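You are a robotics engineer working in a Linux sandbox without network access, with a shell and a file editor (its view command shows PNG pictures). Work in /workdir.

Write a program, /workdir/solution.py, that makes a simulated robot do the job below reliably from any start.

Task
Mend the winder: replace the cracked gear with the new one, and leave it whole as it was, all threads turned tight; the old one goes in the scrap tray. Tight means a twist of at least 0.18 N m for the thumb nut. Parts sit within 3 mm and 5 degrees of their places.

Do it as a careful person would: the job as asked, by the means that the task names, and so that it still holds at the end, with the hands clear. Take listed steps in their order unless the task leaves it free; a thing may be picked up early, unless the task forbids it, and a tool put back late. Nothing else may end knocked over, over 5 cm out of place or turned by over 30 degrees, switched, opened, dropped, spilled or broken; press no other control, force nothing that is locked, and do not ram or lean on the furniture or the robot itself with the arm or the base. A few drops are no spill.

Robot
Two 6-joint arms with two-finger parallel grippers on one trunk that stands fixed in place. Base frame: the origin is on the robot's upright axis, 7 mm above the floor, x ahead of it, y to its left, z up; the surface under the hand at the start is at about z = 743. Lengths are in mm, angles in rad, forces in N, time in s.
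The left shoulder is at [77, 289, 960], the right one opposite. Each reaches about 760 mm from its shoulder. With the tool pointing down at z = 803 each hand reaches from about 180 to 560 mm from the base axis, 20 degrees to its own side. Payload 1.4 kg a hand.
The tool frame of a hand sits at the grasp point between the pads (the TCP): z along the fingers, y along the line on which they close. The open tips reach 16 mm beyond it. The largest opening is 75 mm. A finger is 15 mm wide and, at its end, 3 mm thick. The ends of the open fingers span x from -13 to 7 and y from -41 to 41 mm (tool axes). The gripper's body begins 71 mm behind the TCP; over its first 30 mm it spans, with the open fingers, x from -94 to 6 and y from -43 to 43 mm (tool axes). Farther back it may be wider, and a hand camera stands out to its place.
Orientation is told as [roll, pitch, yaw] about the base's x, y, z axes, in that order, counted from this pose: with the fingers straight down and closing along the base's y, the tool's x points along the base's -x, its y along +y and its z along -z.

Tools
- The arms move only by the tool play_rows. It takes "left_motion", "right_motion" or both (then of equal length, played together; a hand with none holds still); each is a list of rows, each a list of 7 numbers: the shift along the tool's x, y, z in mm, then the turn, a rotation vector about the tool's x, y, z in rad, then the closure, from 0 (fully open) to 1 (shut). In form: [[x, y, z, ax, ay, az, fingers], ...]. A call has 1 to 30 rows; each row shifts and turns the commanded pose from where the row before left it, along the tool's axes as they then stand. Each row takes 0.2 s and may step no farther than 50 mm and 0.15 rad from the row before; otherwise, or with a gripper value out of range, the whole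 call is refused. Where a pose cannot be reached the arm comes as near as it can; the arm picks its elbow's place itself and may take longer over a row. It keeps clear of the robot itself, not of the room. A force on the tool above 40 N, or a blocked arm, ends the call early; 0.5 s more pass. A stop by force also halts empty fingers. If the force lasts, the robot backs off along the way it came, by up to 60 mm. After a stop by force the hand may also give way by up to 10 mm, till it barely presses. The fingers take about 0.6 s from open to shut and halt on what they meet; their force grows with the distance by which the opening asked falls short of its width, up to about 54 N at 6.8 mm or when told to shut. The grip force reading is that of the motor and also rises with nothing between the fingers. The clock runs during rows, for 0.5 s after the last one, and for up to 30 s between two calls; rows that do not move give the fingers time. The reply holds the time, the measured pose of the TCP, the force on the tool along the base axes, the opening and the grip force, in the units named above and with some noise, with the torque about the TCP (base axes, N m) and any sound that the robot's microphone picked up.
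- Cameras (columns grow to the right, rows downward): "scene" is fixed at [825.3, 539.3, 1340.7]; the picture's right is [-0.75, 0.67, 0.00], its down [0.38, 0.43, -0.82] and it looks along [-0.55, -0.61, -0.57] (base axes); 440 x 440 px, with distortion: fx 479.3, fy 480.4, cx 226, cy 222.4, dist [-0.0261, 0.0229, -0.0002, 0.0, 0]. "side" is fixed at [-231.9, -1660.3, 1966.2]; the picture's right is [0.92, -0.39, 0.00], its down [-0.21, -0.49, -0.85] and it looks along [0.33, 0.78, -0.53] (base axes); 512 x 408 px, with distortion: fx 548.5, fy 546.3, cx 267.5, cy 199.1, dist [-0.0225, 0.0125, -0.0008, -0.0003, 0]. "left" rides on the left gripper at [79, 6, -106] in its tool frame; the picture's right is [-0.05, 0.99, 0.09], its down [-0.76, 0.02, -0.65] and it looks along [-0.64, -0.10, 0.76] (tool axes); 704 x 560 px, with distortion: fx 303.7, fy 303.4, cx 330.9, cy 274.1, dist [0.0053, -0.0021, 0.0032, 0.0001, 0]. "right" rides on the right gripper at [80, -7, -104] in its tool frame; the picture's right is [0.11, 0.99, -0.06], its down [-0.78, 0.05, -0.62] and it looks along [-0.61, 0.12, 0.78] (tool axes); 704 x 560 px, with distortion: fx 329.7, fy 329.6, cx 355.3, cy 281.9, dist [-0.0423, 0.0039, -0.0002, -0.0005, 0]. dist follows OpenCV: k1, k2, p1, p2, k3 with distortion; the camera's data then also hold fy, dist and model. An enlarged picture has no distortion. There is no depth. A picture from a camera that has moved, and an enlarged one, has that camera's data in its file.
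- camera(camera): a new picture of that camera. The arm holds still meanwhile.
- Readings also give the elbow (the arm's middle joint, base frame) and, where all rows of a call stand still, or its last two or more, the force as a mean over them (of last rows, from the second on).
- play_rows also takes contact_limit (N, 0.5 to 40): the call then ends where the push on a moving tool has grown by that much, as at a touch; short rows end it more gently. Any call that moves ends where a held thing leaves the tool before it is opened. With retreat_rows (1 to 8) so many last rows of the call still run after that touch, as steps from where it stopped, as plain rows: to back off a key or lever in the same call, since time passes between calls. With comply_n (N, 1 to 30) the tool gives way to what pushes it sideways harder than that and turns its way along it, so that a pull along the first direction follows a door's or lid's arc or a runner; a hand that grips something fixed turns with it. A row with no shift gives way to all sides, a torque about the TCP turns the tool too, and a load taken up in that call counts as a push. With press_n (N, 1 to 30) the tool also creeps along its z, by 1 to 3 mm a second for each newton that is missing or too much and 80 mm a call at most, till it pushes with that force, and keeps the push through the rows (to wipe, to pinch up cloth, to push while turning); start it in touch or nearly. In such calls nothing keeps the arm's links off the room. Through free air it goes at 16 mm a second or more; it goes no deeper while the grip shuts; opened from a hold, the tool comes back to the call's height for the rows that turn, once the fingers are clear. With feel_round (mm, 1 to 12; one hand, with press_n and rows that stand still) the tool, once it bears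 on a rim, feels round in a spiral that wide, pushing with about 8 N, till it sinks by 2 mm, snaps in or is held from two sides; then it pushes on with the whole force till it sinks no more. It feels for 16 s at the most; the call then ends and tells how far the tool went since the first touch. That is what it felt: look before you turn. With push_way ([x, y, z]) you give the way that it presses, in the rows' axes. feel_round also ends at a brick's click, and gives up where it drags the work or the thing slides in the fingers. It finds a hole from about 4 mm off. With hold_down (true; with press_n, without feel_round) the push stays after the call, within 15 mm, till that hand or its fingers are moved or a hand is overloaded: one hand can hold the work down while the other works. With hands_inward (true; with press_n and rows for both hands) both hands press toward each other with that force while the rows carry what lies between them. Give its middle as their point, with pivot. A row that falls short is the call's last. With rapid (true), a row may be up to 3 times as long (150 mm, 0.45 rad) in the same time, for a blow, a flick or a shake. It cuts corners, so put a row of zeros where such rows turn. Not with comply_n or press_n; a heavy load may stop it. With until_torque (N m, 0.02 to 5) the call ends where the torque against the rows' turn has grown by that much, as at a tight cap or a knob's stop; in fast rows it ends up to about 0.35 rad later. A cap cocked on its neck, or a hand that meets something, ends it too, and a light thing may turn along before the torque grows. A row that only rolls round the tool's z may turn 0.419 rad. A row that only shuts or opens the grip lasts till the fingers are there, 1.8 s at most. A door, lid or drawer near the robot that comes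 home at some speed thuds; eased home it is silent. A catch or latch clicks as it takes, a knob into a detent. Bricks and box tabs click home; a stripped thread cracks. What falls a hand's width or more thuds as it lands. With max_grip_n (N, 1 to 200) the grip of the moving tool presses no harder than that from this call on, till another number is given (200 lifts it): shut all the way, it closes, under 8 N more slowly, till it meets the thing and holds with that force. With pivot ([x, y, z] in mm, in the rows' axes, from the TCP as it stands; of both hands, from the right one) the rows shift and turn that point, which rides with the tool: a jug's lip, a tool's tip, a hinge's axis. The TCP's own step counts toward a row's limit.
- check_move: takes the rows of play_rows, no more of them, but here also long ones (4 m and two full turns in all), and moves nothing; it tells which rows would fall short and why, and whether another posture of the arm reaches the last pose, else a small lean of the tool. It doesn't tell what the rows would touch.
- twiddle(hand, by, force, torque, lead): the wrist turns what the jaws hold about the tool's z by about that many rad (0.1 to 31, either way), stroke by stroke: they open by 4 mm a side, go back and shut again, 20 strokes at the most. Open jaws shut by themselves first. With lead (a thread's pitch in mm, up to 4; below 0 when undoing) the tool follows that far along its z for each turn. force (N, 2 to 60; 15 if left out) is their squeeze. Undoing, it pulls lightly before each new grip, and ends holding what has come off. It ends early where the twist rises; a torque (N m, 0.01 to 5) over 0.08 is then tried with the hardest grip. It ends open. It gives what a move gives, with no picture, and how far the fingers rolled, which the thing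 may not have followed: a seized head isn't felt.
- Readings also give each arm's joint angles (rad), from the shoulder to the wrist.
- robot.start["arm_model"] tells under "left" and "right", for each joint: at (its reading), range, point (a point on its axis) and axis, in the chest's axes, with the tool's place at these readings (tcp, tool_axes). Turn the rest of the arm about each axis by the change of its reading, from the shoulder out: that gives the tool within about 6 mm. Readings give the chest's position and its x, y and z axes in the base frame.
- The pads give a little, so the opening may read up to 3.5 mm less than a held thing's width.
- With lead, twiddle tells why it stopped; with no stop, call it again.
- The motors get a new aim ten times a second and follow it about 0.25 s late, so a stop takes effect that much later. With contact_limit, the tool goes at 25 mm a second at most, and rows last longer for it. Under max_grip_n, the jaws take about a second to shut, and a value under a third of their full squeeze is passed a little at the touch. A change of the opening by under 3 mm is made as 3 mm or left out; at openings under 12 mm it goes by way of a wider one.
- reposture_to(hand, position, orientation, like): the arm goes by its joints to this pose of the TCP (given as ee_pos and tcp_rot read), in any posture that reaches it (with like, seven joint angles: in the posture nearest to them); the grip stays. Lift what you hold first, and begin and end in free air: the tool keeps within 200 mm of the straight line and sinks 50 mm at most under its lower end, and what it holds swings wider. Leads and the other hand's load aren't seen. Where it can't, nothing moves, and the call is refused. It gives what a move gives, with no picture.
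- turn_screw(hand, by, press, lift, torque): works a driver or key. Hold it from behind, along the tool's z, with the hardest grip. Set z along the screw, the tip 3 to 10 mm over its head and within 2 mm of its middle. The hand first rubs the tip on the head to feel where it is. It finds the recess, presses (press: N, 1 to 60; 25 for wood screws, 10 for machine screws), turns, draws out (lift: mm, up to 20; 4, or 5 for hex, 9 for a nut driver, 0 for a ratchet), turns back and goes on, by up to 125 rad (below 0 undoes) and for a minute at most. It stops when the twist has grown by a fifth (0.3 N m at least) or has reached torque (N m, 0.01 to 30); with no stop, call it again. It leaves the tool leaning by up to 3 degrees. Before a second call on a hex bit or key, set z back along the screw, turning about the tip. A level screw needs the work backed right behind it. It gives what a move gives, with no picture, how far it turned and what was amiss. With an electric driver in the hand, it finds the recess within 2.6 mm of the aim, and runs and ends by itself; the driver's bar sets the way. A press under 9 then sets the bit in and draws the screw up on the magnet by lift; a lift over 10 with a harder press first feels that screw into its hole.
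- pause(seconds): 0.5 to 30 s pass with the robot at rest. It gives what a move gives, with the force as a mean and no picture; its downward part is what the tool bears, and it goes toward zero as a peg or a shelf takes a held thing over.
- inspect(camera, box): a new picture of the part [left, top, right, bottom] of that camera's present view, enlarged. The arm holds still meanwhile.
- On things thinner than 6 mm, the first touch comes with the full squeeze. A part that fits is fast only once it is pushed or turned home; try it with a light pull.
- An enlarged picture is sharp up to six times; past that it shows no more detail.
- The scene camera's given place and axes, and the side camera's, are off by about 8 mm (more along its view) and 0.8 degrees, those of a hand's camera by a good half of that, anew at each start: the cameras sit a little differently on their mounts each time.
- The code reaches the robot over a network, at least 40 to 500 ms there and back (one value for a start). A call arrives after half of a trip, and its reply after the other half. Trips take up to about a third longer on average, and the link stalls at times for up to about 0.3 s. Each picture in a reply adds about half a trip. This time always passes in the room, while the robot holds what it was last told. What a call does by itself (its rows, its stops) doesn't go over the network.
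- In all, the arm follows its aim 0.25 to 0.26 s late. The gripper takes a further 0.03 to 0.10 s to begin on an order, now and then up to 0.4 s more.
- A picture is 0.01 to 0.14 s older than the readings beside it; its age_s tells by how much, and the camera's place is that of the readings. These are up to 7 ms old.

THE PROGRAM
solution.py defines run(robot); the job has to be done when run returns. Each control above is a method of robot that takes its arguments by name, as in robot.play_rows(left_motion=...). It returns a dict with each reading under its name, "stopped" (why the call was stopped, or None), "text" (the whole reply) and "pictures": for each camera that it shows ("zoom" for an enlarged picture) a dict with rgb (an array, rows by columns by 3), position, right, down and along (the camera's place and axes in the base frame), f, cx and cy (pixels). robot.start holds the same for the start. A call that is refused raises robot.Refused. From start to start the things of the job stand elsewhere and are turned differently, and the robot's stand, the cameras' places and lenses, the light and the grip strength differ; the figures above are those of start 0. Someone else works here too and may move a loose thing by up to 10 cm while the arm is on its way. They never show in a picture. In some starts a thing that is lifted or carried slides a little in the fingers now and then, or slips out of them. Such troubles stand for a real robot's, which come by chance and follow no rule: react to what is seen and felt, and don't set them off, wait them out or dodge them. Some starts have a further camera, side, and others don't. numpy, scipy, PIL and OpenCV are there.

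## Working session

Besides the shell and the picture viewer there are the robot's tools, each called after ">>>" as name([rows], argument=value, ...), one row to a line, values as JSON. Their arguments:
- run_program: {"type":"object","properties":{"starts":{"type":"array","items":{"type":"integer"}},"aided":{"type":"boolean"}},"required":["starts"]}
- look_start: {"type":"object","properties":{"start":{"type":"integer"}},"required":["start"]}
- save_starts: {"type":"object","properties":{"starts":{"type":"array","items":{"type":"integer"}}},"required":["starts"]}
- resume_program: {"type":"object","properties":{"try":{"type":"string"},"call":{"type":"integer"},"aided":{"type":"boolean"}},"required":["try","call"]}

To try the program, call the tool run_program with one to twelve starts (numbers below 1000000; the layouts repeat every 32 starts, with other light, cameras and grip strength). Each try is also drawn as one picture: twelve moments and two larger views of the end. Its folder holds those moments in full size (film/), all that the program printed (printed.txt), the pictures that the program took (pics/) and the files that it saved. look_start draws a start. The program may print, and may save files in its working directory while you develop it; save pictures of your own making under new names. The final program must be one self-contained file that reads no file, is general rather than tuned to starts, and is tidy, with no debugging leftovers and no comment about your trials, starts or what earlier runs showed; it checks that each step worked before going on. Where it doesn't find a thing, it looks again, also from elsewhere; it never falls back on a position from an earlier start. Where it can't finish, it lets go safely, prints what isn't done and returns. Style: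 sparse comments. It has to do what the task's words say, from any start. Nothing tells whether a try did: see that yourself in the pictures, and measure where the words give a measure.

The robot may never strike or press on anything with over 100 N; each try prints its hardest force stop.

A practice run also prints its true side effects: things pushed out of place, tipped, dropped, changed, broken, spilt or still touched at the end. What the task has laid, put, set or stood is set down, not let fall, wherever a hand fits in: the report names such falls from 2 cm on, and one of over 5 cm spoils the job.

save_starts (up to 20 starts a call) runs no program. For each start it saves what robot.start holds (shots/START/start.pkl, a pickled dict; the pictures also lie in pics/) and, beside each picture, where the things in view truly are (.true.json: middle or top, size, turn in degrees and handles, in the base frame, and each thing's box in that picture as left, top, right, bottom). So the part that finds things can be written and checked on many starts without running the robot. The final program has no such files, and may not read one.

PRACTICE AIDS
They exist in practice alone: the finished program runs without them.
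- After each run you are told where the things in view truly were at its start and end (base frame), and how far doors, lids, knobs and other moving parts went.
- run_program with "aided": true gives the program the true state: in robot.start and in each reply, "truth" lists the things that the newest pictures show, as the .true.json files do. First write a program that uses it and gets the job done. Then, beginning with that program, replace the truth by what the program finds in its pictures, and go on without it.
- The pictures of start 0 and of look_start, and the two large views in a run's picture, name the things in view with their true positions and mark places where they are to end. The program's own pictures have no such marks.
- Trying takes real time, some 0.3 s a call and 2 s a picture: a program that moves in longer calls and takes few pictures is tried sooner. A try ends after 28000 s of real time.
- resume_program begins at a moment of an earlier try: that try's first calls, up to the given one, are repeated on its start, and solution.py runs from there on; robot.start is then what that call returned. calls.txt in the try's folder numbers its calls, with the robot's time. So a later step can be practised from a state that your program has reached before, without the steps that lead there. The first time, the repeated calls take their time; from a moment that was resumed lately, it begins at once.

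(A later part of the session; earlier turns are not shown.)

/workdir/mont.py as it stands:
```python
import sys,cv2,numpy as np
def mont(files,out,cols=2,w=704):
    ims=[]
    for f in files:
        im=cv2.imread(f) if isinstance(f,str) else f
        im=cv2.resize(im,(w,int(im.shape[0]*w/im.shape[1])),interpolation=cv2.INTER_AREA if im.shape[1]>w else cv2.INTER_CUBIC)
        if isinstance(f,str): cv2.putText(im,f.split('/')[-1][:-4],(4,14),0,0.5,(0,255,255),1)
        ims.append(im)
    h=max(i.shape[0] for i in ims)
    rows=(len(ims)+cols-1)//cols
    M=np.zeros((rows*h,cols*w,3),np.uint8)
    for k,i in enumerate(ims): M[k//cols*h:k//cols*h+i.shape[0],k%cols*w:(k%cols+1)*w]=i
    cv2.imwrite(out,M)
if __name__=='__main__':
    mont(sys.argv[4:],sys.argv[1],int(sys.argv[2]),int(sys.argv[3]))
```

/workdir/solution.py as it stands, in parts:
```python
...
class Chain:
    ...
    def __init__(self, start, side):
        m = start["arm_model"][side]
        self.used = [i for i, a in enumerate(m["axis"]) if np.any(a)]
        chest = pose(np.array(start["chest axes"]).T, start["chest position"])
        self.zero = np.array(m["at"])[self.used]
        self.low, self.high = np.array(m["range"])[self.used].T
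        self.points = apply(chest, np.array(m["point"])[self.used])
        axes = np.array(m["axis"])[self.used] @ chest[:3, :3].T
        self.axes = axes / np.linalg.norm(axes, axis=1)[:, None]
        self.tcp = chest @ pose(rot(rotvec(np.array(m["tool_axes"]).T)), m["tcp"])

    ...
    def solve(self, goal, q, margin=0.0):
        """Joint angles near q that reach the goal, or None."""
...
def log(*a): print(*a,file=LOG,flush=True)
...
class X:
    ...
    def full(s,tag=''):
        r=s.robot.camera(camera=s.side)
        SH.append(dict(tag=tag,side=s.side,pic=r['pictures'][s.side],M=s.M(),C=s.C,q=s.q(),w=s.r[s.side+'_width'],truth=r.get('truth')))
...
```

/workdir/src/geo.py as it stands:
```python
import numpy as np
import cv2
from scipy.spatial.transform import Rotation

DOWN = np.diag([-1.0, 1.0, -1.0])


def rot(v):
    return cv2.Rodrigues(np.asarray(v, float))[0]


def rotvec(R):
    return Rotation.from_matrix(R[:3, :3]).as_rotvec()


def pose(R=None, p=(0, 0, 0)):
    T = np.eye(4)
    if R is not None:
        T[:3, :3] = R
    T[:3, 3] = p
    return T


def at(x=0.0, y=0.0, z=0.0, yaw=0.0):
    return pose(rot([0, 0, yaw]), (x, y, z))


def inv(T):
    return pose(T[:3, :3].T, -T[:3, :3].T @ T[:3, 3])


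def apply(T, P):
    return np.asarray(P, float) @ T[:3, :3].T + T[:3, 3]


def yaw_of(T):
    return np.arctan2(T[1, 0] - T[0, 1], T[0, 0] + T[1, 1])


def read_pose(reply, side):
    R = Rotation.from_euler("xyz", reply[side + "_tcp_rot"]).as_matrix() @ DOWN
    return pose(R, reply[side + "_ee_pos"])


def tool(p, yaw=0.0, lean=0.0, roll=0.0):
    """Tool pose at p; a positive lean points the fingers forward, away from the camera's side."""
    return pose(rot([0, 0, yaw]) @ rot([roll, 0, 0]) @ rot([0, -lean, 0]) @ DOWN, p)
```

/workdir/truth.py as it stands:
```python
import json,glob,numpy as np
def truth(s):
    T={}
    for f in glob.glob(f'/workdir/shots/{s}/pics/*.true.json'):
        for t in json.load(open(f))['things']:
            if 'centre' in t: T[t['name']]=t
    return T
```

View /tmp/m.png

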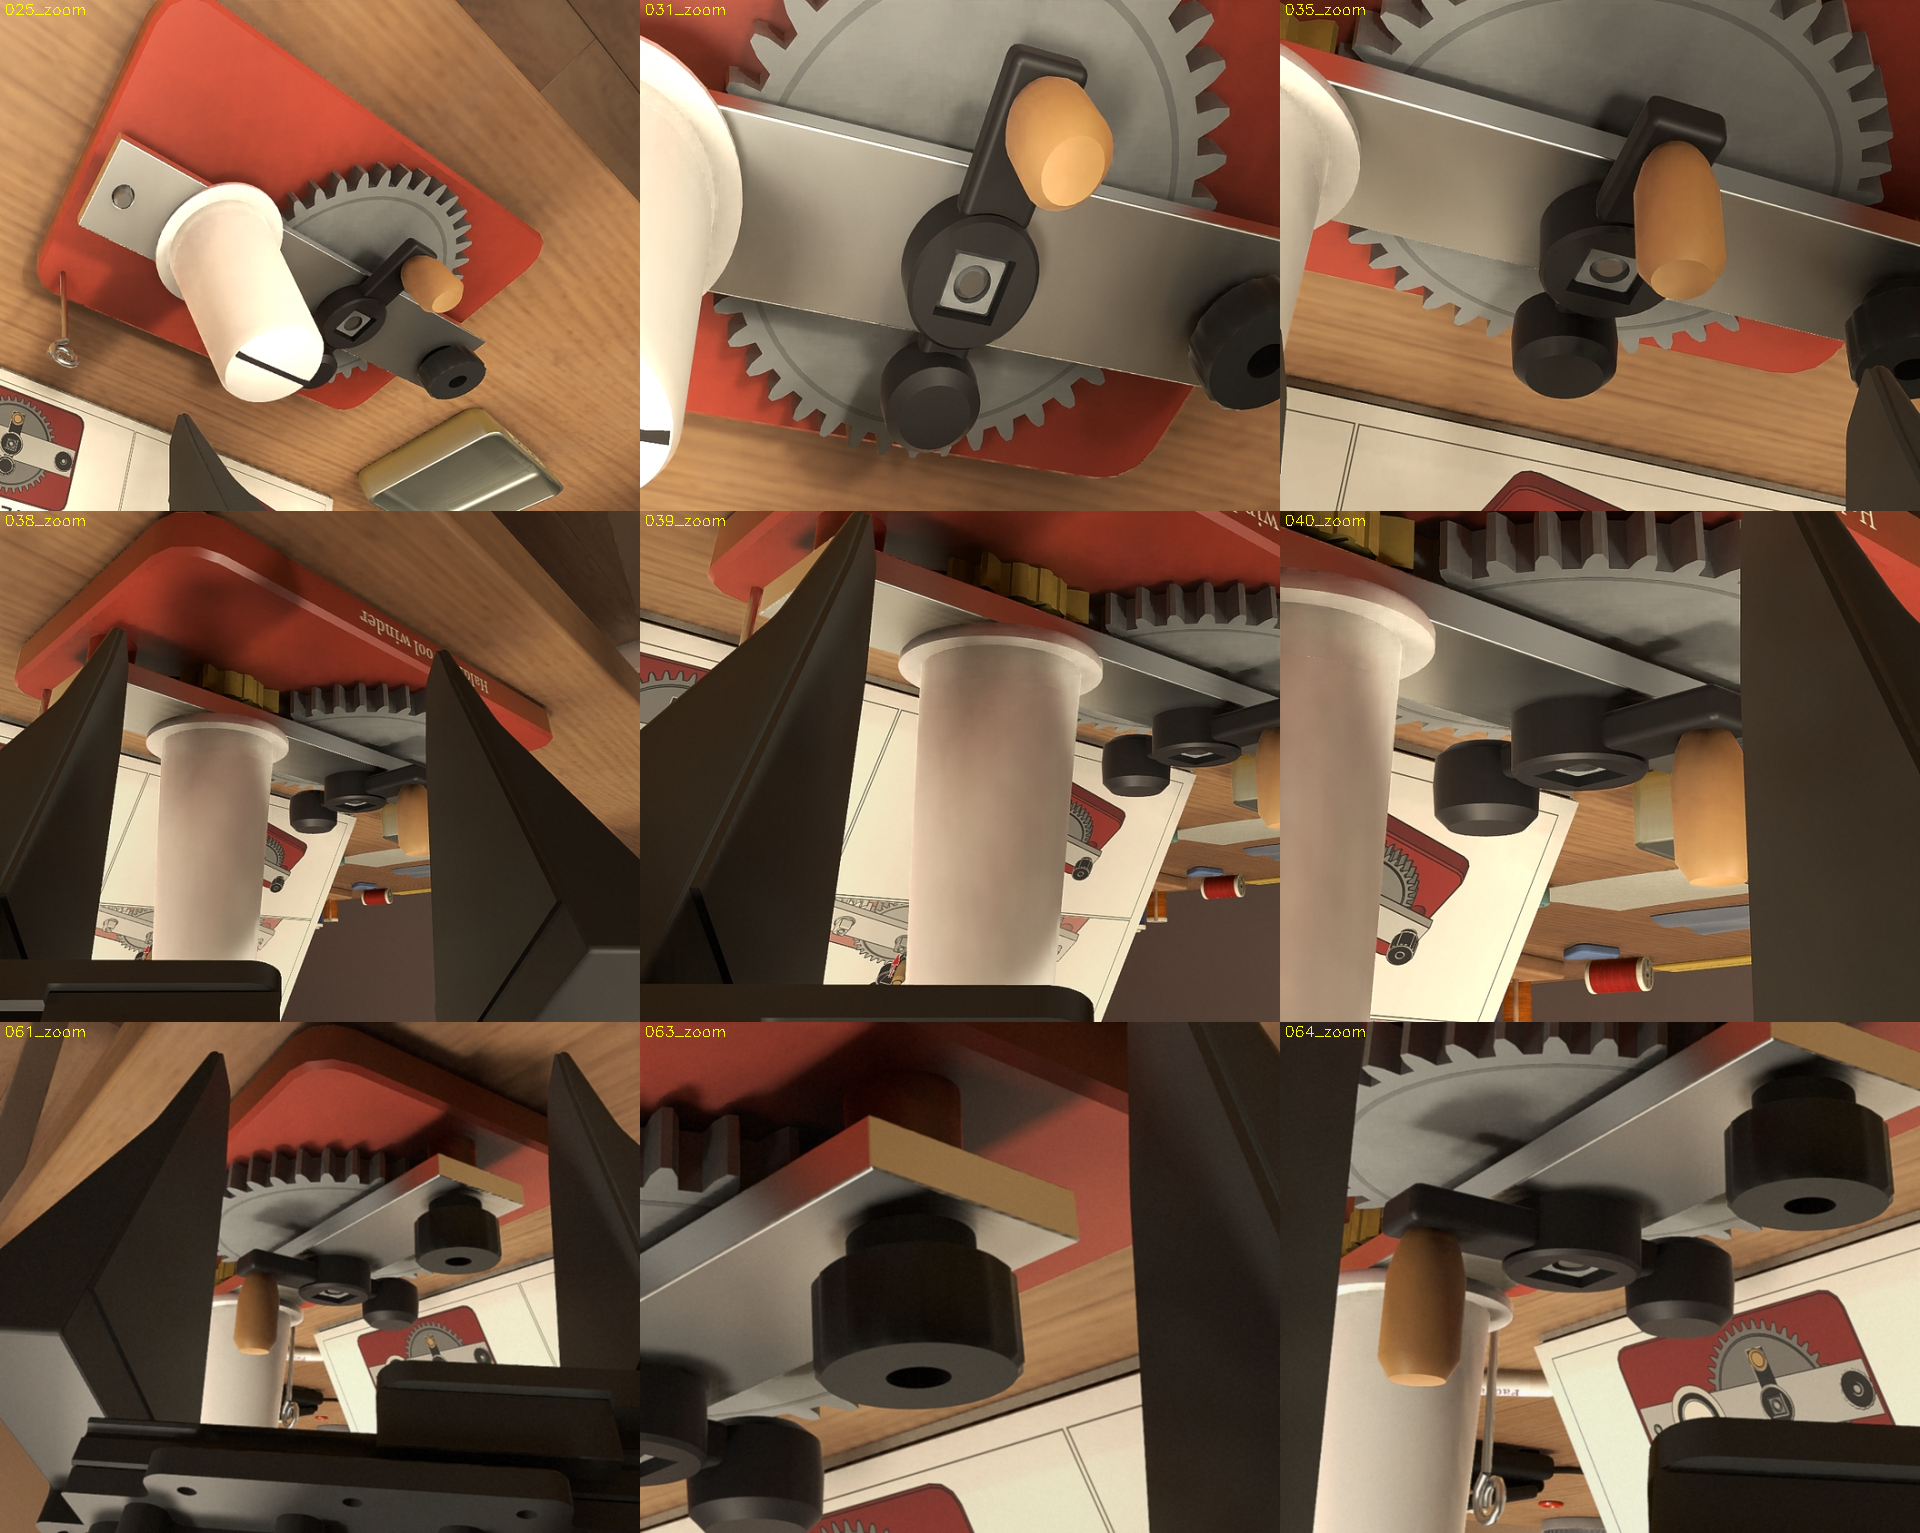

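```bash
cd /workdir
cat > src/mesh.py <<'E'


def unit(v):
    return v / np.maximum(np.linalg.norm(v, axis=-1, keepdims=True), 1e-9)


class Solid:
    """A stack of level outlines, kept as edges (ends and both face normals) and triangles."""

    def __init__(self, *levels, tone=0, drawn=True):
        R = np.array([np.c_[o, np.full(len(o), float(z))] for o, z in levels])
        nxt = np.roll(R, -1, 1)
        up = np.tile([0.0, 0, 1], (1, R.shape[1], 1))
        side = unit(np.cross(nxt[1:] - R[:-1], R[1:] - nxt[:-1]))
        N = np.concatenate([-up if len(R) > 1 else up, side, up])
        level = np.stack([R, nxt, N[:-1], N[1:]], 2)
        rising = np.stack([R[:-1], R[1:], np.roll(side, 1, 1), side], 2)
        self.edges = np.concatenate([level, rising]).reshape(-1, 4, 3)
        self.sharp = (np.sum(self.edges[:, 2] * self.edges[:, 3], 1) < 0.8) | (len(R) == 1)
        mid = np.broadcast_to(R.mean(1, keepdims=True), R.shape)
        faces = [(R[:-1], nxt[:-1], nxt[1:]), (R[:-1], nxt[1:], R[1:])]
        if len(R) > 1:
            faces += [(mid[:1], nxt[:1], R[:1]), (mid[-1:], R[-1:], nxt[-1:])]
        self.faces = np.concatenate([np.stack(f, 2) for f in faces]).reshape(-1, 3, 3)
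        self.low, self.high = R.min((0, 1)), R.max((0, 1))
        self.tone, self.drawn = tone, drawn

    def hides(self, eye, P):
        rays = P - eye
        with np.errstate(divide="ignore", invalid="ignore"):
            t0, t1 = (self.low - eye) / rays, (self.high - eye) / rays
        near = np.minimum(t0, t1).max(1) < np.minimum(np.maximum(t0, t1).min(1), 1)
        if not near.any() or not len(self.faces):
            return np.zeros(len(P), bool)
        F = self.faces - eye
        normals = np.cross(F, np.roll(F, -1, 1))
        volume = np.sum(normals[:, 0] * F[:, 2], 1)
        front = volume < -1e-6
        k = (normals[front] / volume[front, None, None]) @ rays[near].T
        near[near] = ((k.min(1) >= 0) & (k.sum(1) > 1.001)).any(0)
        return near


def circle(r, x=0.0, y=0.0, n=40):
    a = np.arange(n) * 2 * np.pi / n
    return np.c_[x + r * np.cos(a), y + r * np.sin(a)]


def rect(x0, x1, y0, y1):
    return np.array([[x0, y0], [x1, y0], [x1, y1], [x0, y1]], float)


def square(h):
    return rect(-h, h, -h, h)


def rounded(hx, hy, r, n=5):
    a = np.linspace(0, np.pi / 2, n)
    corners = [(1, 1), (-1, 1), (-1, -1), (1, -1)]
    return np.concatenate([np.c_[sx * (hx - r) + r * np.cos(a + k * np.pi / 2),
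                                 sy * (hy - r) + r * np.sin(a + k * np.pi / 2)]
                           for k, (sx, sy) in enumerate(corners)])


def toothed(count, flank, phase=0.0):
    """Gear outline from one flank, given as (radius, half width) from root to tip."""
    r, half = np.array(flank, float).T
    a = (np.r_[-half / r, (half / r)[::-1]] + (np.arange(count)[:, None] + phase) * 2 * np.pi / count).ravel()
    return np.tile(np.r_[r, r[::-1]], count)[:, None] * np.c_[np.cos(a), np.sin(a)]


def lathe(*profile, x=0.0, y=0.0, **kind):
    return Solid(*[(circle(r, x, y), z) for r, z in profile], **kind)


def prism(outline, z0, z1, **kind):
    return Solid((outline, z0), (outline, z1), **kind)
E
cat > src/view.py <<'E'


class View:
    """One picture, free of distortion. Poses given to it are in the camera's frame."""

    def __init__(self, pic):
        rgb = np.ascontiguousarray(pic["rgb"], dtype=np.uint8)
        self.f, self.c = float(pic["f"]), np.array([pic["cx"], pic["cy"]], float)
        if pic.get("dist") is not None:
            K = np.array([[self.f, 0, self.c[0]], [0, pic["fy"], self.c[1]], [0, 0, 1]])
            plain = K.copy()
            plain[1, 1] = self.f
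            maps = cv2.initUndistortRectifyMap(K, np.array(pic["dist"], float), None, plain, rgb.shape[1::-1], cv2.CV_32F)
            rgb = cv2.remap(rgb, *maps, cv2.INTER_LINEAR, borderMode=cv2.BORDER_REPLICATE)
        self.rgb = rgb
        self.size = np.array(rgb.shape[1::-1])
        self.smooth = cv2.GaussianBlur(rgb.astype(np.float32), (0, 0), 0.9)
        axes = np.array([pic["right"], pic["down"], pic["along"]], float).T
        self.pose = pose(rot(rotvec(axes)), pic["position"])
        self.maps = {}

    def project(self, P):
        return self.f * P[..., :2] / np.maximum(P[..., 2:], 1.0) + self.c

    def colours(self, uv):
        uv = np.asarray(uv, np.float32)
        return cv2.remap(self.smooth, uv[..., 0], uv[..., 1], cv2.INTER_LINEAR, borderMode=cv2.BORDER_REPLICATE)

    def outline(self, shape, T, others=(), count=500, border=3):
        """Points on the visible edges of a shape: place, direction, outward side and contrast's sign."""
        eye = inv(T)[:3, 3]
        drawn = [s for s in shape if s.drawn]
        E = np.concatenate([s.edges for s in drawn])
        facing = np.einsum("ijk,ik->ij", E[:, 2:], eye - E[:, 0]) > 0
        rim = facing[:, 0] != facing[:, 1]
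        tone = np.concatenate([np.full(len(s.edges), s.tone) for s in drawn]) * rim
        sharp = np.concatenate([s.sharp for s in drawn])
        ends = apply(T, E[:, :2])
        index = np.flatnonzero((rim | sharp & facing.any(1)) & (ends[..., 2].min(1) > 15))
        if not len(index):
            return np.zeros((0, 12))
        uv = self.project(ends[index])
        length = np.minimum(np.linalg.norm(uv[:, 1] - uv[:, 0], axis=1), 4000)
        total = np.cumsum(length)
        s = np.arange(1.0, total[-1], max(2.0, total[-1] / (12 * count)))
        k = np.searchsorted(total, s)
        part, k = 1 - (total[k] - s) / length[k], index[k]
        P = E[k, 0] + part[:, None] * (E[k, 1] - E[k, 0])
        rows = np.c_[P, unit(E[k, 1] - E[k, 0]), unit(E[k, 2] + E[k, 3]), tone[k], k, part]
        uv = self.project(apply(T, P))
        rows = rows[np.all((uv > border) & (uv < self.size - 1 - border), 1)]
        rows = rows[np.unique(np.linspace(0, len(rows) - 1, min(len(rows), 2 * count)).astype(int))]
        for solids, S in [*others, (shape, T)]:
            D = inv(S) @ T
            origin, Q = apply(D, eye), apply(D, rows[:, :3])
            seen = np.ones(len(rows), bool)
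            for solid in solids:
                seen[seen] = ~solid.hides(origin, Q[seen])
            rows = rows[seen]
        return rows

    def normals(self, rows, T):
        P = apply(T, rows[:, :3])
        uv = self.project(P)
        t = unit(self.project(P + 0.1 * rows[:, 3:6] @ T[:3, :3].T) - uv)
        n = np.c_[-t[:, 1], t[:, 0]]
        out = self.project(P + 0.1 * rows[:, 6:9] @ T[:3, :3].T) - uv
        return uv, n * np.where(np.sum(n * out, 1) < 0, -1, 1)[:, None]

    def crossings(self, uv, n, tone, reach):
        """The strongest picture edges along each normal: offsets in pixels and weights."""
        s = np.arange(-reach - 2, reach + 3)
        t = np.c_[n[:, 1], -n[:, 0]]
        lines = [self.colours((uv + d * t)[:, None] + s[None, :, None] * n[:, None]) for d in (-2, 0, 2)]
        line = sum(lines) / 3
        slope = (line[:, 2:] - line[:, :-2]) / 2
        g = np.linalg.norm(slope, axis=2)
        askew = np.linalg.norm(lines[2] - lines[0], axis=2)[:, 2:-2] / 4
        a, b, c = g[:, :-2], g[:, 1:-1], g[:, 2:]
        peak = (b >= a) & (b > c) & (b > 1.8 * askew)
        offset = s[2:-2] + 0.5 * (a - c) / np.minimum(a - 2 * b + c, -1e-6) * peak
        faint = 1.5 + 0.02 * line[:, 2:-2].mean(2)
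        weight = peak * b ** 2 / (b ** 2 + faint ** 2) * (b > 0.5 * faint)
        weight *= np.where(tone[:, None] * slope[:, 1:-1].sum(2) > 0, 0.2, 1)
        best = np.argsort(-weight, 1)[:, :5]
        return np.take_along_axis(offset, best, 1), np.take_along_axis(weight, best, 1)

    def jacobian(self, P, n, T):
        Q = apply(T, P)
        d = self.f / Q[:, 2:] * np.c_[n, -np.sum(n * Q[:, :2], 1) / Q[:, 2]] @ T[:3, :3]
        return np.c_[d, np.cross(P, d)]

    def fit(self, shape, T, slack, others=(), prior=None, reaches=(12, 6, 3), count=500):
        """Refines a pose on the picture's edges; slack is its spread about the prior, in its own axes."""
        prior = T if prior is None else prior
        stiff = np.diag(1 / np.square(slack)) if np.ndim(slack) == 1 else np.linalg.inv(slack)
        for reach in reaches:
            rows = self.outline(shape, T, others, count)
            if len(rows) < 12:
                return Fit(prior, 0.0, len(rows), np.linalg.inv(stiff))
            P = rows[:, :3]
            uv, n = self.normals(rows, T)
            offset, weight = self.crossings(uv, n, rows[:, 9], reach)
            for width in np.geomspace(reach / 2, reach / 4, 5):
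                r = offset - np.sum((self.project(apply(T, P)) - uv) * n, 1)[:, None]
                w = weight ** 2 * np.exp(-0.5 * (r / width) ** 2)
                w /= w.sum(1, keepdims=True) + 0.2
                J = self.jacobian(P, n, T) / (3 * width)
                D = inv(prior) @ T
                H = J.T @ (J * w.sum(1)[:, None]) + stiff
                step = np.linalg.solve(H, J.T @ (w * r).sum(1) / (3 * width) - stiff @ np.r_[D[:3, 3], rotvec(D)])
                T = T @ pose(rot(step[3:]), step[:3])
        match = (weight * np.exp(-0.5 * (r / 1.3) ** 2)).max(1)
        return Fit(T, float(match.mean()), len(rows), np.linalg.inv(H))

    def edge_maps(self, scale):
        """Nearness to picture edges, for twelve directions, at a coarser scale."""
        if scale not in self.maps:
            small = cv2.resize(self.smooth, None, fx=1 / scale, fy=1 / scale, interpolation=cv2.INTER_AREA)
            gx, gy = cv2.Scharr(small, -1, 1, 0) / 32, cv2.Scharr(small, -1, 0, 1) / 32
            xx, yy, xy = (gx * gx).sum(2), (gy * gy).sum(2), (gx * gy).sum(2)
            angle, g = 0.5 * np.arctan2(2 * xy, xx - yy), np.hypot(xx - yy, 2 * xy)
            strength = g / (g + (2.5 + 0.03 * small.mean(2)) ** 2 + 0.5 * cv2.dilate(g, np.ones((3, 3))))
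            maps = []
            for k in range(12):
                m = cv2.GaussianBlur(1.5 * strength * np.cos(angle - k * np.pi / 12) ** 12, (0, 0), 0.8)
                maps.append((m - 0.7 * cv2.blur(m, (11, 11))).astype(np.float32))
            self.maps[scale] = np.array(maps)
        return self.maps[scale]

    def slide(self, shape, T, reach, others=(), scale=3, count=150):
        """Best match of a shape shifted across the picture by up to reach pixels: score and pose."""
        rows = self.outline(shape, T, others, count, border=-reach // 2)
        if len(rows) < 12:
            return 0.0, T
        maps = self.edge_maps(scale)
        uv, n = self.normals(rows, T)
        bins = np.round(np.arctan2(n[:, 1], n[:, 0]) * 12 / np.pi).astype(int) % 12
        r = int(np.ceil(reach / scale))
        votes = np.zeros((2 * r + 1, 2 * r + 1), np.float32)
        for k, (u, v) in zip(bins, np.round((uv + 0.5) / scale - 0.5).astype(int) - r):
            patch = maps[k, max(v, 0):max(v + 2 * r + 1, 0), max(u, 0):max(u + 2 * r + 1, 0)]
            votes[max(-v, 0):, max(-u, 0):][:patch.shape[0], :patch.shape[1]] += patch
        v, u = np.unravel_index(votes.argmax(), votes.shape)
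        a = apply(T, rows[:, :3].mean(0))
        b = np.r_[(self.project(a) + scale * np.array([u - r, v - r]) - self.c) / self.f, 1]
        return float(votes.max() / len(rows)), pose(p=b * a[2] - a) @ T
E
sed -i 's/^import numpy as np/from collections import namedtuple\n\nimport numpy as np/; s/^DOWN = .*/&\nFit = namedtuple("Fit", "pose score count spread")/' src/geo.py
cat > dev.py <<'E'
import pickle,glob,time,sys
for _f in ['geo','kin','mesh','view']: exec(open(f'/workdir/src/{_f}.py').read())
from mont import mont
from truth import truth
np.set_printoptions(precision=2, suppress=True, linewidth=200)
def wframe(T):
    b=T['wool winder base']; return at(*b['centre'][:2],b['foot_top_z'][0],np.radians(b['yaw']))
def draw(v,items,others=(),k=1,count=1500):
    im=cv2.resize(v.rgb[...,::-1],None,fx=k,fy=k,interpolation=cv2.INTER_CUBIC).copy()
    cols=[(0,255,0),(255,255,0),(255,0,255),(0,255,255),(255,128,0),(0,128,255)]
    for i,(sh,T) in enumerate(items):
        rows=v.outline(sh,T,[*others,*[o for j,o in enumerate(items) if j!=i]],count)
        for u in (v.project(apply(T,rows[:,:3]))+0.5)*k-0.5:
            cv2.circle(im,(int(round(u[0])),int(round(u[1]))),0 if k<2 else 1,cols[i%6],-1)
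    return im
def d6(D): return np.r_[D[:3,3],np.degrees(rotvec(D))]
E
cat > pm.py <<'E'
from dev import *
P0=dict(bx=120,by=68,br=14,bz0=0,bz1=16,bz=18,bc=2,xl=-27.5,xs=55,xp=102,xn=-102,pr=9,pinr=4,pinz=45,pinc=1.2,pincz=2,
 l0=56.2,l1=60,l2=62.5,lw0=3,lw1=2,lw2=0.8,lz=10,lph=0,lring=51,hub=10,hubz=21,sq=6,sqc=1,sqcz=2,bore=3.6,
 s0=17.2,s1=21,s2=23.5,sw0=2.4,sw1=2,sw2=0.7,sz=10,
 cf=28,cfz=4,c0=22,c1=17.5,c1z=86,c2=16.5,ch=88,slot=1,
 kh=15,khz=13,ka=7.5,ka0=4,ka1=12,kay=42,kw=11,kwy=31,kw0=4,kw1=19,kw2=22,kwr=9,kk=8,kky=34,kk0=12,kk1=17,kk2=35,kk3=40,kkr0=6,kkr=5.5,ksq=6.6,
 n0=9,nz=6,nr=13.6,nz1=20,nb=4,gx=110,gy=52,gr=1.5)
def shapes(p):
    class o: pass
    o.__dict__; g=type('g',(),p)
    S={}
    S['base']=[Solid((rounded(g.bx,g.by,g.br),g.bz0),(rounded(g.bx,g.by,g.br),g.bz1),(rounded(g.bx-g.bc,g.by-g.bc,g.br-g.bc),g.bz)),
      lathe((g.pr,g.bz),(g.pr,33),x=g.xp),lathe((g.pr,g.bz),(g.pr,33),x=g.xn),
      lathe((g.pinr,33),(g.pinr,g.pinz-g.pincz),(g.pinr-g.pinc,g.pinz),x=g.xp),lathe((g.gr,g.bz),(g.gr,78),x=g.gx,y=g.gy)]
    hub=lambda z:[lathe((g.hub,z),(g.hub,g.hubz)),Solid((square(g.sq),g.hubz),(square(g.sq),33-g.sqcz),(square(g.sq-g.sqc),33)),lathe((g.bore,33))]
    S['wheel']=[prism(toothed(40,[(g.l0,g.lw0),(g.l1,g.lw1),(g.l2,g.lw2)],g.lph),0,g.lz)]+hub(g.lz)
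    S['gear']=[prism(toothed(14,[(g.s0,g.sw0),(g.s1,g.sw1),(g.s2,g.sw2)]),0,g.sz)]+hub(g.sz)
    S['bridge']=[prism(rect(-116,116,-19,19),0,8)]
    S['cone']=[lathe((g.cf,0),(g.cf,g.cfz)),lathe((g.c0,g.cfz),(g.c1,g.c1z),(g.c2,g.ch)),Solid((rect(-g.c2+.3,g.c2-.3,-g.slot,g.slot),g.ch))]
    S['crank']=[lathe((g.kh,0),(g.kh,g.khz),tone=-1),prism(rect(-g.ka,g.ka,-g.kay,g.kwy),g.ka0,g.ka1,tone=-1),lathe((g.kw,g.kw0),(g.kw,g.kw1),(g.kwr,g.kw2),y=g.kwy,tone=-1),
      lathe((g.kkr0,g.kk0),(g.kk,g.kk1),(g.kk,g.kk2),(g.kkr,g.kk3),y=-g.kky),Solid((square(g.ksq),g.khz))]
    S['nut']=[lathe((g.n0,0),(g.n0,g.nz),tone=-1),lathe((g.nr,g.nz),(g.nr,g.nz1),tone=-1),lathe((g.nb,g.nz1))]
    L=dict(base=at(),wheel=at(g.xl,0,20),gear=at(g.xs,0,20),bridge=at(0,0,33),cone=at(g.xs,0,42),crank=at(g.xl,0,42),nut=at(g.xn,0,41))
    return S,L
import copy
def moved(shape,T):
    out=[]
    for s in shape:
        s=copy.copy(s);e=s.edges.copy();e[:,:2]=apply(T,e[:,:2]);e[:,2:]=e[:,2:]@T[:3,:3].T;s.edges=e;s.faces=apply(T,s.faces)
        s.low,s.high=e[:,0].min(0),e[:,0].max(0);out.append(s)
    return out
def whole(p):
    S,L=shapes(p); return sum([moved(S[k],L[k]) for k in S if k!='gear'],[])
def fingers(w,m=2):
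    out=[prism(rect(-94,8,-60,60),-110,-66)]
    for s in (1,-1):
        lv=[]
        for z,xb,t in [(-70,-90,30),(-30,-45,17),(-10,-25,8),(9,-6,3.5)]:
            a,b=sorted([s*(w/2-m),s*(w/2+t+m)]); lv.append((rect(xb,7+m,a,b),z+m))
        out.append(Solid(*lv))
    return out
E
cat > /tmp/t.py <<'E'
from pm import *
SH=pickle.load(open('runs/004_start0/shots.pkl','rb'))
W=wframe(truth(0)); M=whole(P0); ims=[]
for s in SH:
    if s['tag']!='all': continue
    v=View(s['pic']);T=inv(v.pose)@W; oth=[(fingers(s['w']),inv(v.pose)@s['M'])]
    t=time.time()
    sc,T1=max([v.slide(M,T@at(yaw=a),90,oth,scale=4) for a in (-0.06,0,0.06)],key=lambda x:x[0]); t1=time.time()-t
    f=v.fit(M,T1,np.array([20,20,20,.1,.1,.1]),oth,reaches=(20,12,6,3))
    print(s['side'],round(sc,2),round(f.score,2),f.count,d6(inv(v.pose)@W@inv(f.pose)),round(t1,2),round(time.time()-t,2))
    ims.append(draw(v,[(M,f.pose)],oth))
mont(ims[:6],'/tmp/m.png',3,704)
E
PYTHONPATH=. python3 /tmp/t.py
```

```text
Traceback (most recent call last):
  File "/tmp/t.py", line 1, in <module>
    from pm import *
  File "/workdir/pm.py", line 1, in <module>
    from dev import *
  File "/workdir/dev.py", line 2, in <module>
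    for _f in ['geo','kin','mesh','view']: exec(open(f'/workdir/src/{_f}.py').read())
                                           ~~~~^^^^^^^^^^^^^^^^^^^^^^^^^^^^^^^^^^^^^^
  File "<string>", line 4, in <module>
ModuleNotFoundError: No module named 'cv2'
```

View /tmp/m.png

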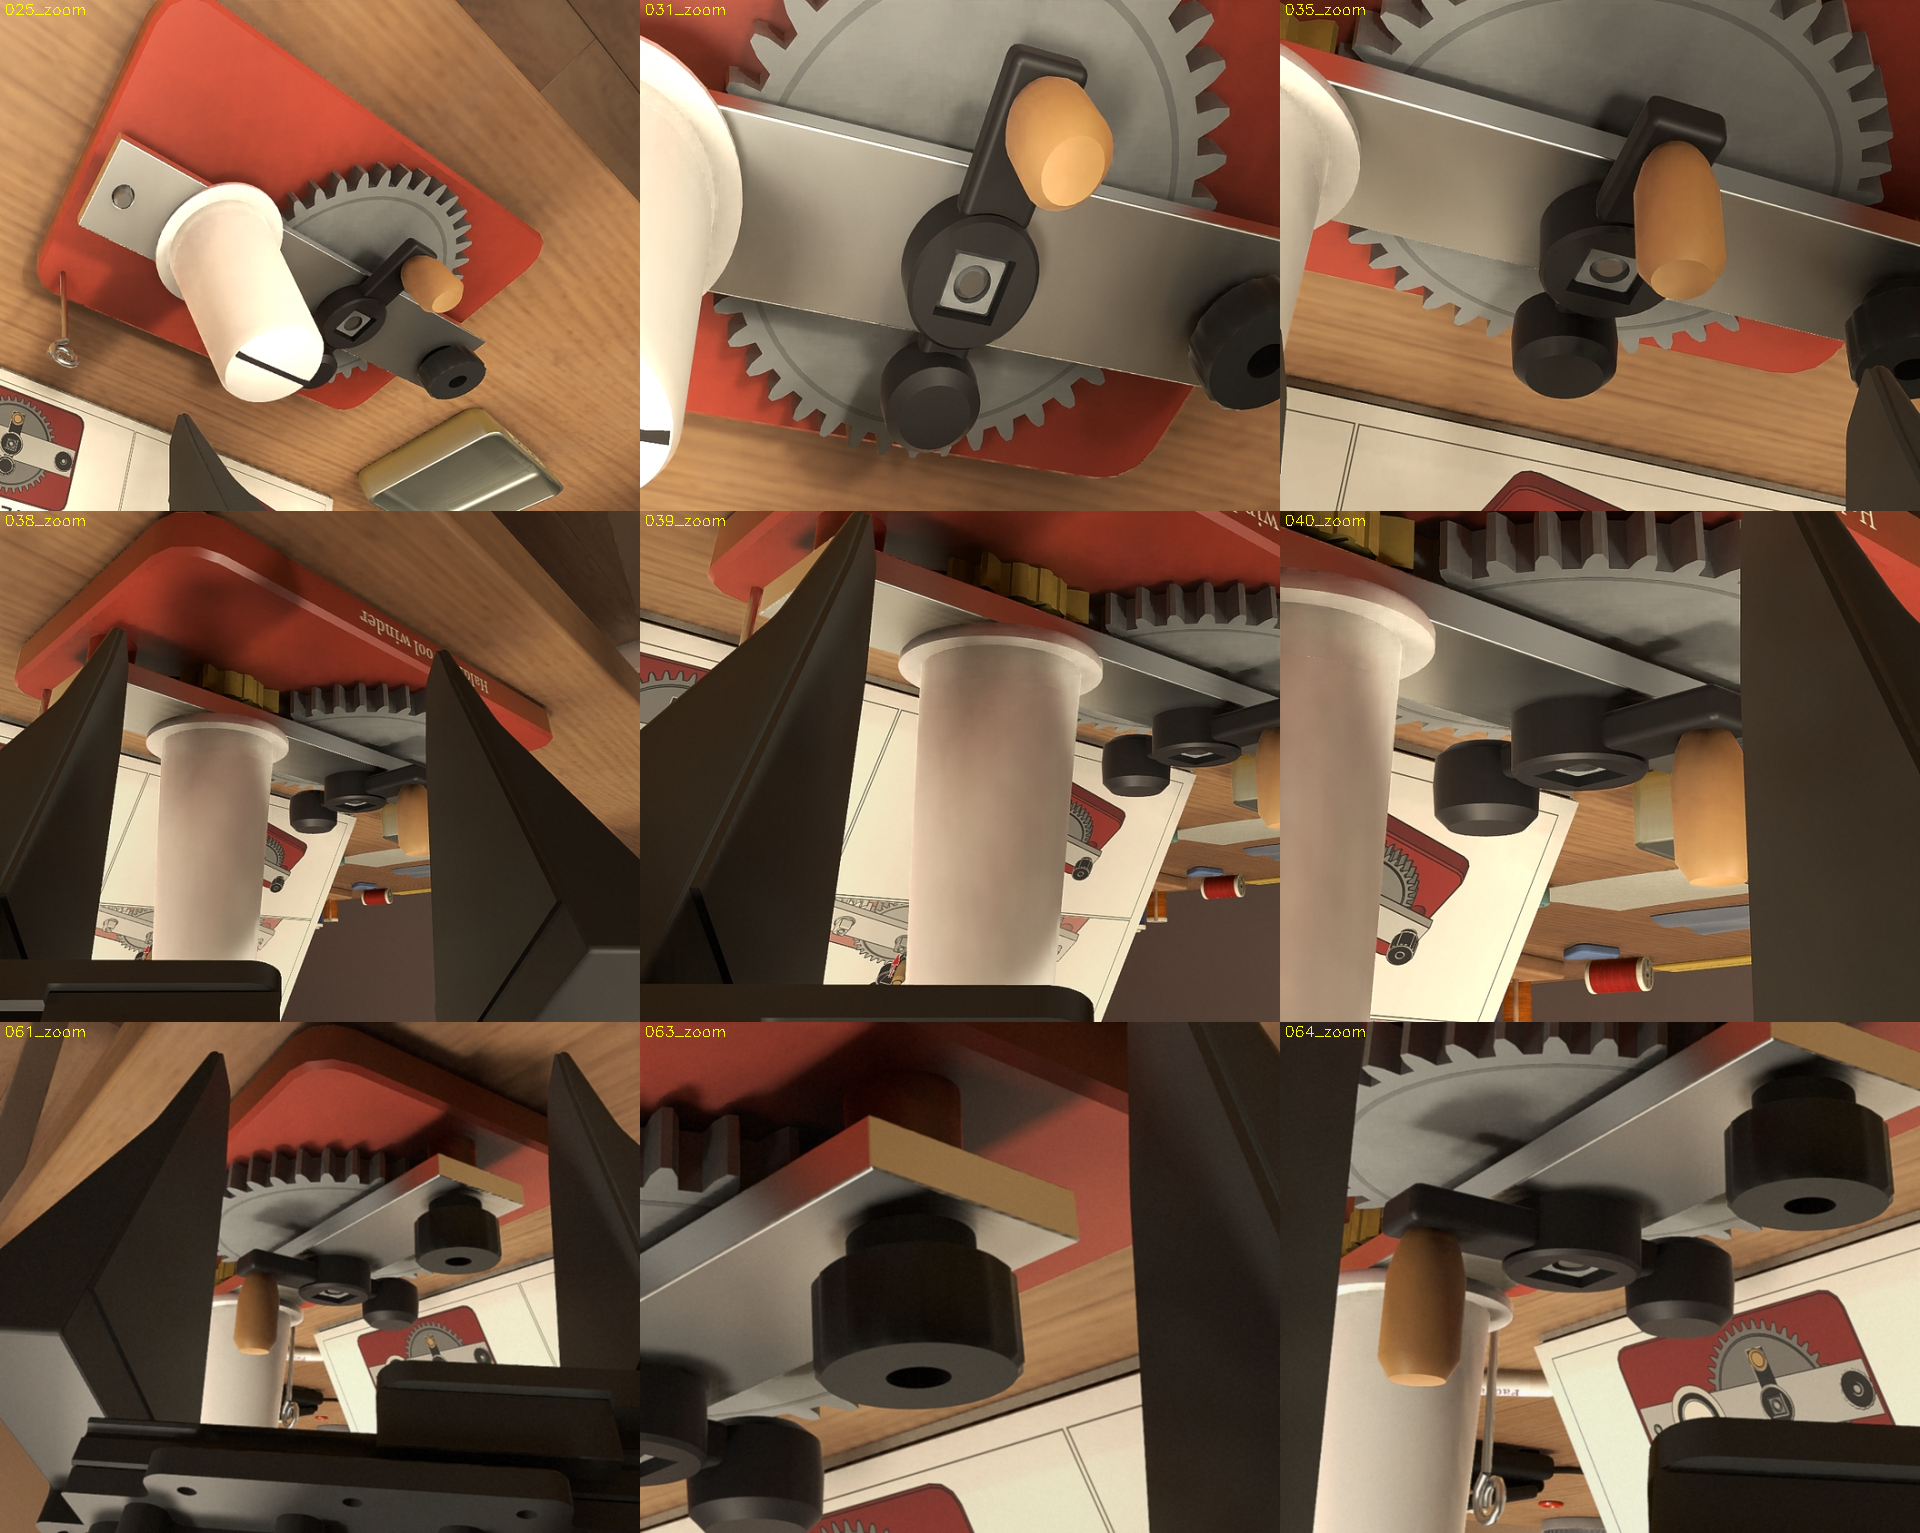

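```bash
cd /workdir; printf '#!/bin/bash\nOMP_NUM_THREADS=1 OPENBLAS_NUM_THREADS=1 PYTHONPATH=/workdir:$PYTHONPATH exec python3 "$@"\n' > py; chmod +x py; ./py /tmp/t.py
```

```text
right 0.16 0.72 627 [-9.39 -3.38 -3.69 -0.04  1.46 -0.61] 0.04 0.08
right 0.15 0.67 613 [-9.23 -3.2  -3.78  0.66  1.9  -0.72] 0.03 0.07
right 0.13 0.67 620 [-8.72 -4.09 -4.3   0.9   1.62 -0.72] 0.03 0.07
right 0.19 0.67 358 [-8.85 -3.37 -5.03  0.31  2.05 -0.58] 0.03 0.06
left 0.21 0.68 514 [-1.5   2.75 -7.39  1.18  1.61  0.4 ] 0.03 0.07
left 0.17 0.65 645 [ 0.31  1.7  -6.06  0.77  1.6   0.89] 0.03 0.08
left 0.15 0.65 401 [-0.42  1.81 -9.23  1.92  2.05  0.95] 0.03 0.07
```

View /tmp/m.png

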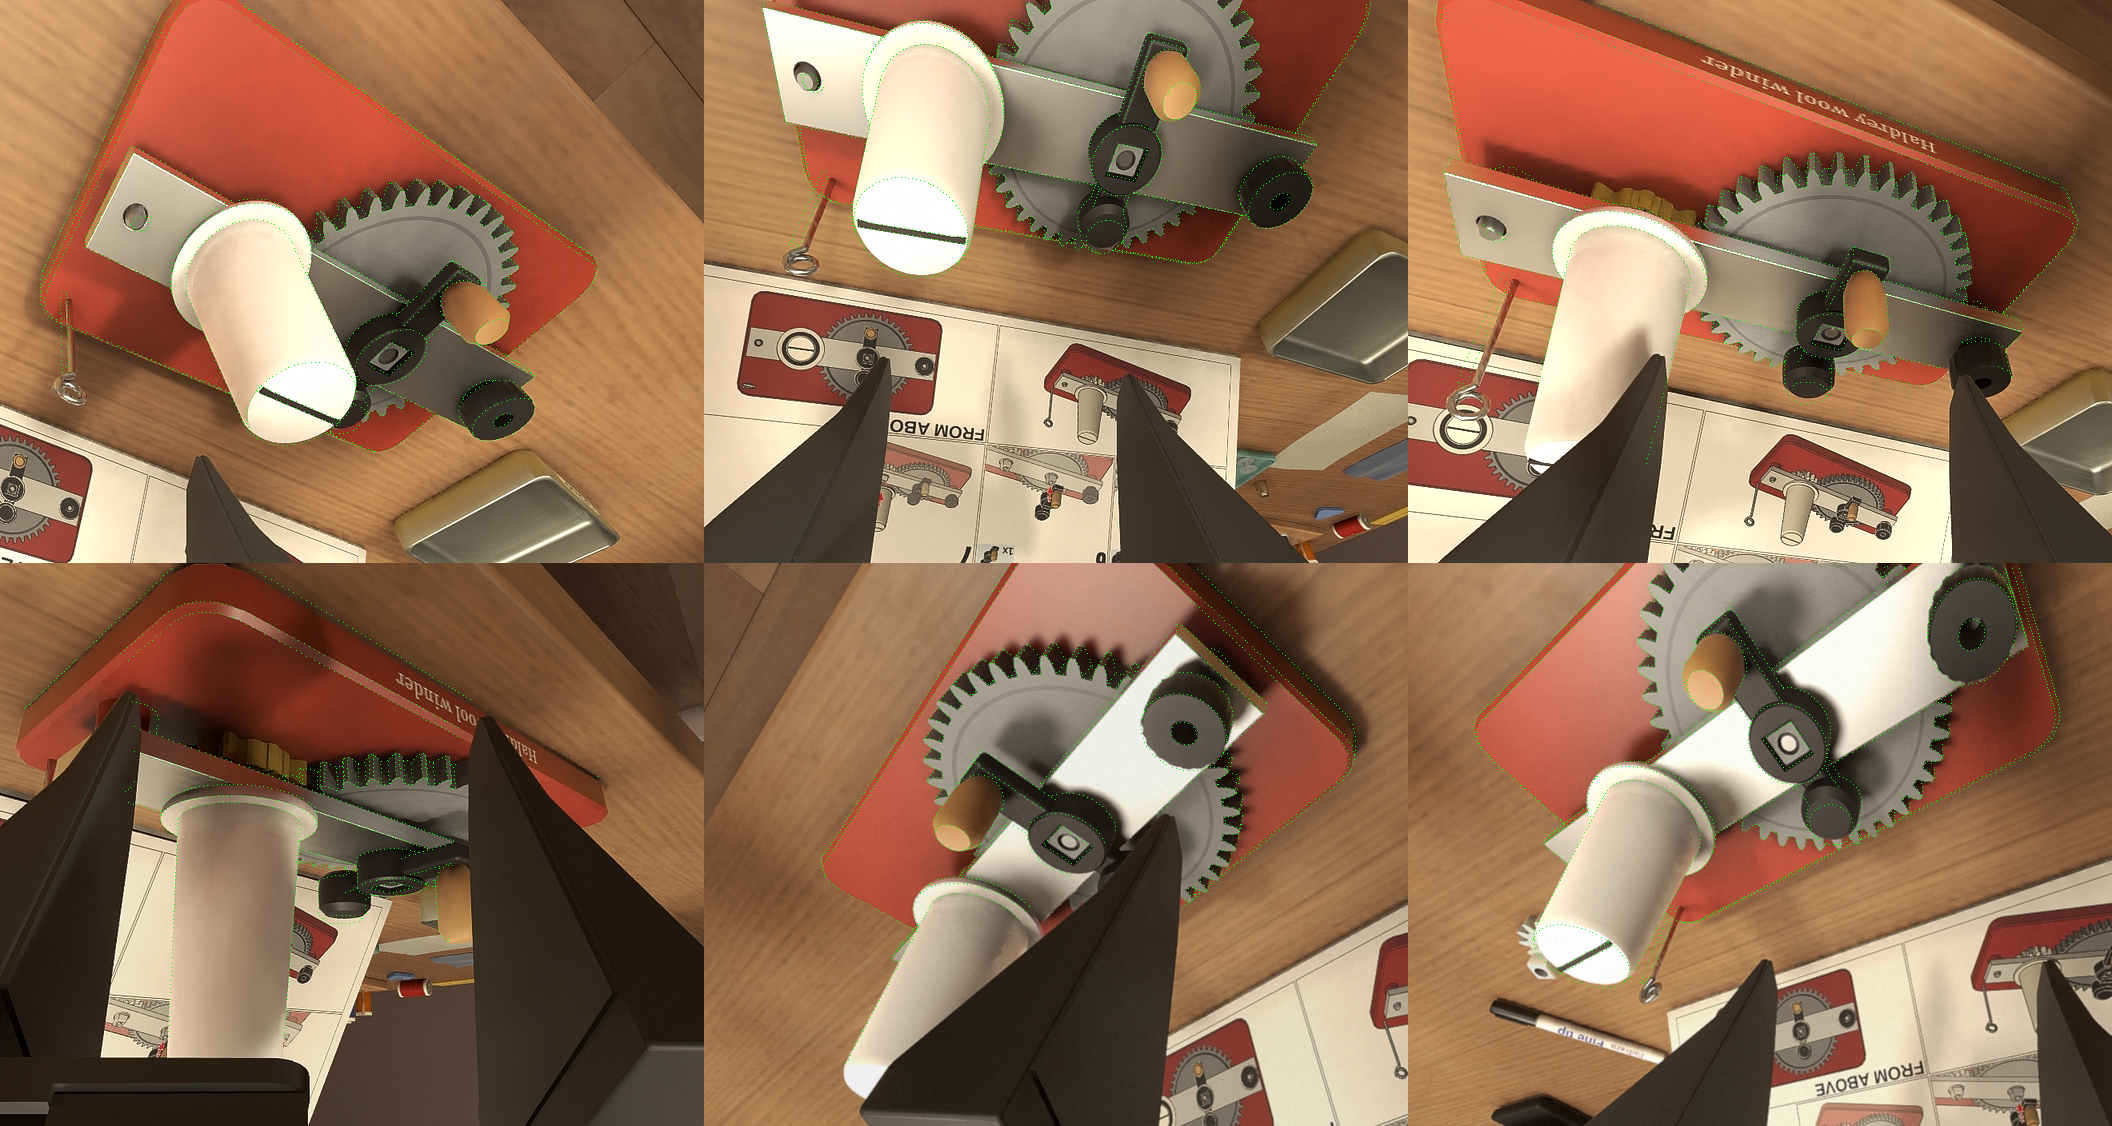

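```bash
cd /workdir; cat > ba.py <<'E'
from pm import *
def bundle(obs,poses,p,free,reaches=(8,6,4,3,3,2,2),pslack=None,priors=None,quiet=False):
    """obs: list of (view, modelfn, posekey, others); modelfn(p)->shape"""
    p=dict(p);keys=list(poses);nf=len(free);N=nf+6*len(keys)
    for reach in reaches:
        cache={}
        rowsJ=[]
        for v,fn,key,oth in obs:
            if fn not in cache:
                M=fn(p);ed=lambda M:np.concatenate([s.edges for s in M if s.drawn])[:,:2]
                E=ed(M);cache[fn]=(M,np.array([(ed(fn({**p,k:p[k]+1e-3}))-E)/1e-3 for k in free]))
            M,dE=cache[fn];T=poses[key]
            rows=v.outline(M,T,oth,1200)
            if len(rows)<10: continue
            uv,n=v.normals(rows,T);off,w=v.crossings(uv,n,rows[:,9],reach)
            Jp=v.jacobian(rows[:,:3],n,T);k=rows[:,10].astype(int);f=rows[:,11][None,:,None]
            dP=dE[:,k,0]*(1-f)+dE[:,k,1]*f
            J=np.zeros((len(rows),N));J[:,:nf]=np.einsum('pnk,nk->np',dP,Jp[:,:3]);i=nf+6*keys.index(key);J[:,i:i+6]=Jp
            rowsJ.append((J,off,w))
        J,off,wt=[np.concatenate(a) for a in zip(*rowsJ)]
        x=np.zeros(N);st=np.r_[np.full(nf,1.0),np.tile([.01,.01,.01,100,100,100],len(keys))];x0=np.zeros(N)
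        if priors:
            for j,key in enumerate(keys):
                D=inv(poses[key])@priors[key];x0[nf+6*j:nf+6*j+6]=np.r_[D[:3,3],rotvec(D)];st[nf+6*j:nf+6*j+6]=1/np.square(pslack)
        for width in np.geomspace(reach/2,reach/4,6):
            r=off-(J@x)[:,None];w=wt**2*np.exp(-.5*(r/width)**2);w/=w.sum(1,keepdims=True)+.2
            H=J.T@(J*w.sum(1)[:,None])/(3*width)**2+np.diag(st)
            x+=np.linalg.solve(H,J.T@(w*r).sum(1)/(3*width)**2-st*(x-x0))
        for j,k in enumerate(free): p[k]+=x[j]
        for j,key in enumerate(keys):
            s=x[nf+6*j:nf+6*j+6];poses[key]=poses[key]@pose(rot(s[3:]),s[:3])
    sd=np.sqrt(np.diag(np.linalg.inv(H)))
    print('score',(wt*np.exp(-.5*(r/1.3)**2)).max(1).mean())
    if not quiet: print(', '.join(f'{k}={p[k]:.2f}'+('?' if sd[j]>.15 else '') for j,k in enumerate(free)))
    return p,poses
E
cat > /tmp/t.py <<'E'
from ba import *
SH=pickle.load(open('runs/004_start0/shots.pkl','rb'))
P0.update(gx=107,gy=55)
W=wframe(truth(0)); M=whole(P0); obs=[];poses={}
for i,s in enumerate(SH):
    if s['tag'] not in('all','cone','crank','nut'): continue
    v=View(s['pic']);T=inv(v.pose)@W; oth=[(fingers(s['w'],5),inv(v.pose)@s['M'])]
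    if s['tag']=='all':
        sc,T1=max([v.slide(M,T@at(yaw=a),90,oth,scale=4) for a in (-0.06,0,0.06)],key=lambda x:x[0])
        key=i;poses[key]=v.fit(M,T1,np.array([20,20,20,.1,.1,.1]),oth,reaches=(20,12,6,3)).pose
    obs.append((v,whole,key,oth))
free=[k for k in P0 if k not in 'l1 s0 s1 s2 sw0 sw1 sw2 sz hub hubz lring'.split()]
p,poses=bundle(obs,poses,P0,free,reaches=(10,8,8,6,6,4,4,3,3,2,2))
pickle.dump(p,open('p1.pkl','wb'));M=whole(p)
mont([draw(v,[(M,poses[k])],o,count=2500) for v,_,k,o in [obs[i] for i in (5,7,9,11,19,20)]],'/tmp/m.png',3,704)
E
./py /tmp/t.py
```

```text
score 0.5743584369260092
bx=120.34, by=68.16, br=15.65, bz0=2.99, bz1=15.96, bz=18.04, bc=2.01, xl=-26.98, xs=55.09, xp=104.47, xn=-102.26, pr=8.49, pinr=4.70?, pinz=45.00, pinc=1.90?, pincz=3.61?, l0=56.31, l2=62.94, lw0=2.60, lw1=2.09, lw2=0.84, lz=9.94, lph=-0.00, sq=6.00?, sqc=1.00?, sqcz=2.00?, bore=3.60?, cf=28.13, cfz=3.71, c0=22.06, c1=17.58, c1z=84.04?, c2=16.12, ch=86.92, slot=0.00, kh=15.08, khz=12.00, ka=7.19, ka0=3.44, ka1=10.95, kay=41.99, kw=12.05, kwy=29.04, kw0=4.02, kw1=17.02, kw2=20.07, kwr=9.03, kk=8.02, kky=34.14, kk0=11.93?, kk1=19.61?, kk2=36.06, kk3=40.09, kkr0=5.80, kkr=5.53, ksq=7.07, n0=10.22, nz=6.41, nr=13.10, nz1=20.13, nb=4.35, gx=106.34, gy=53.75, gr=1.42
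```

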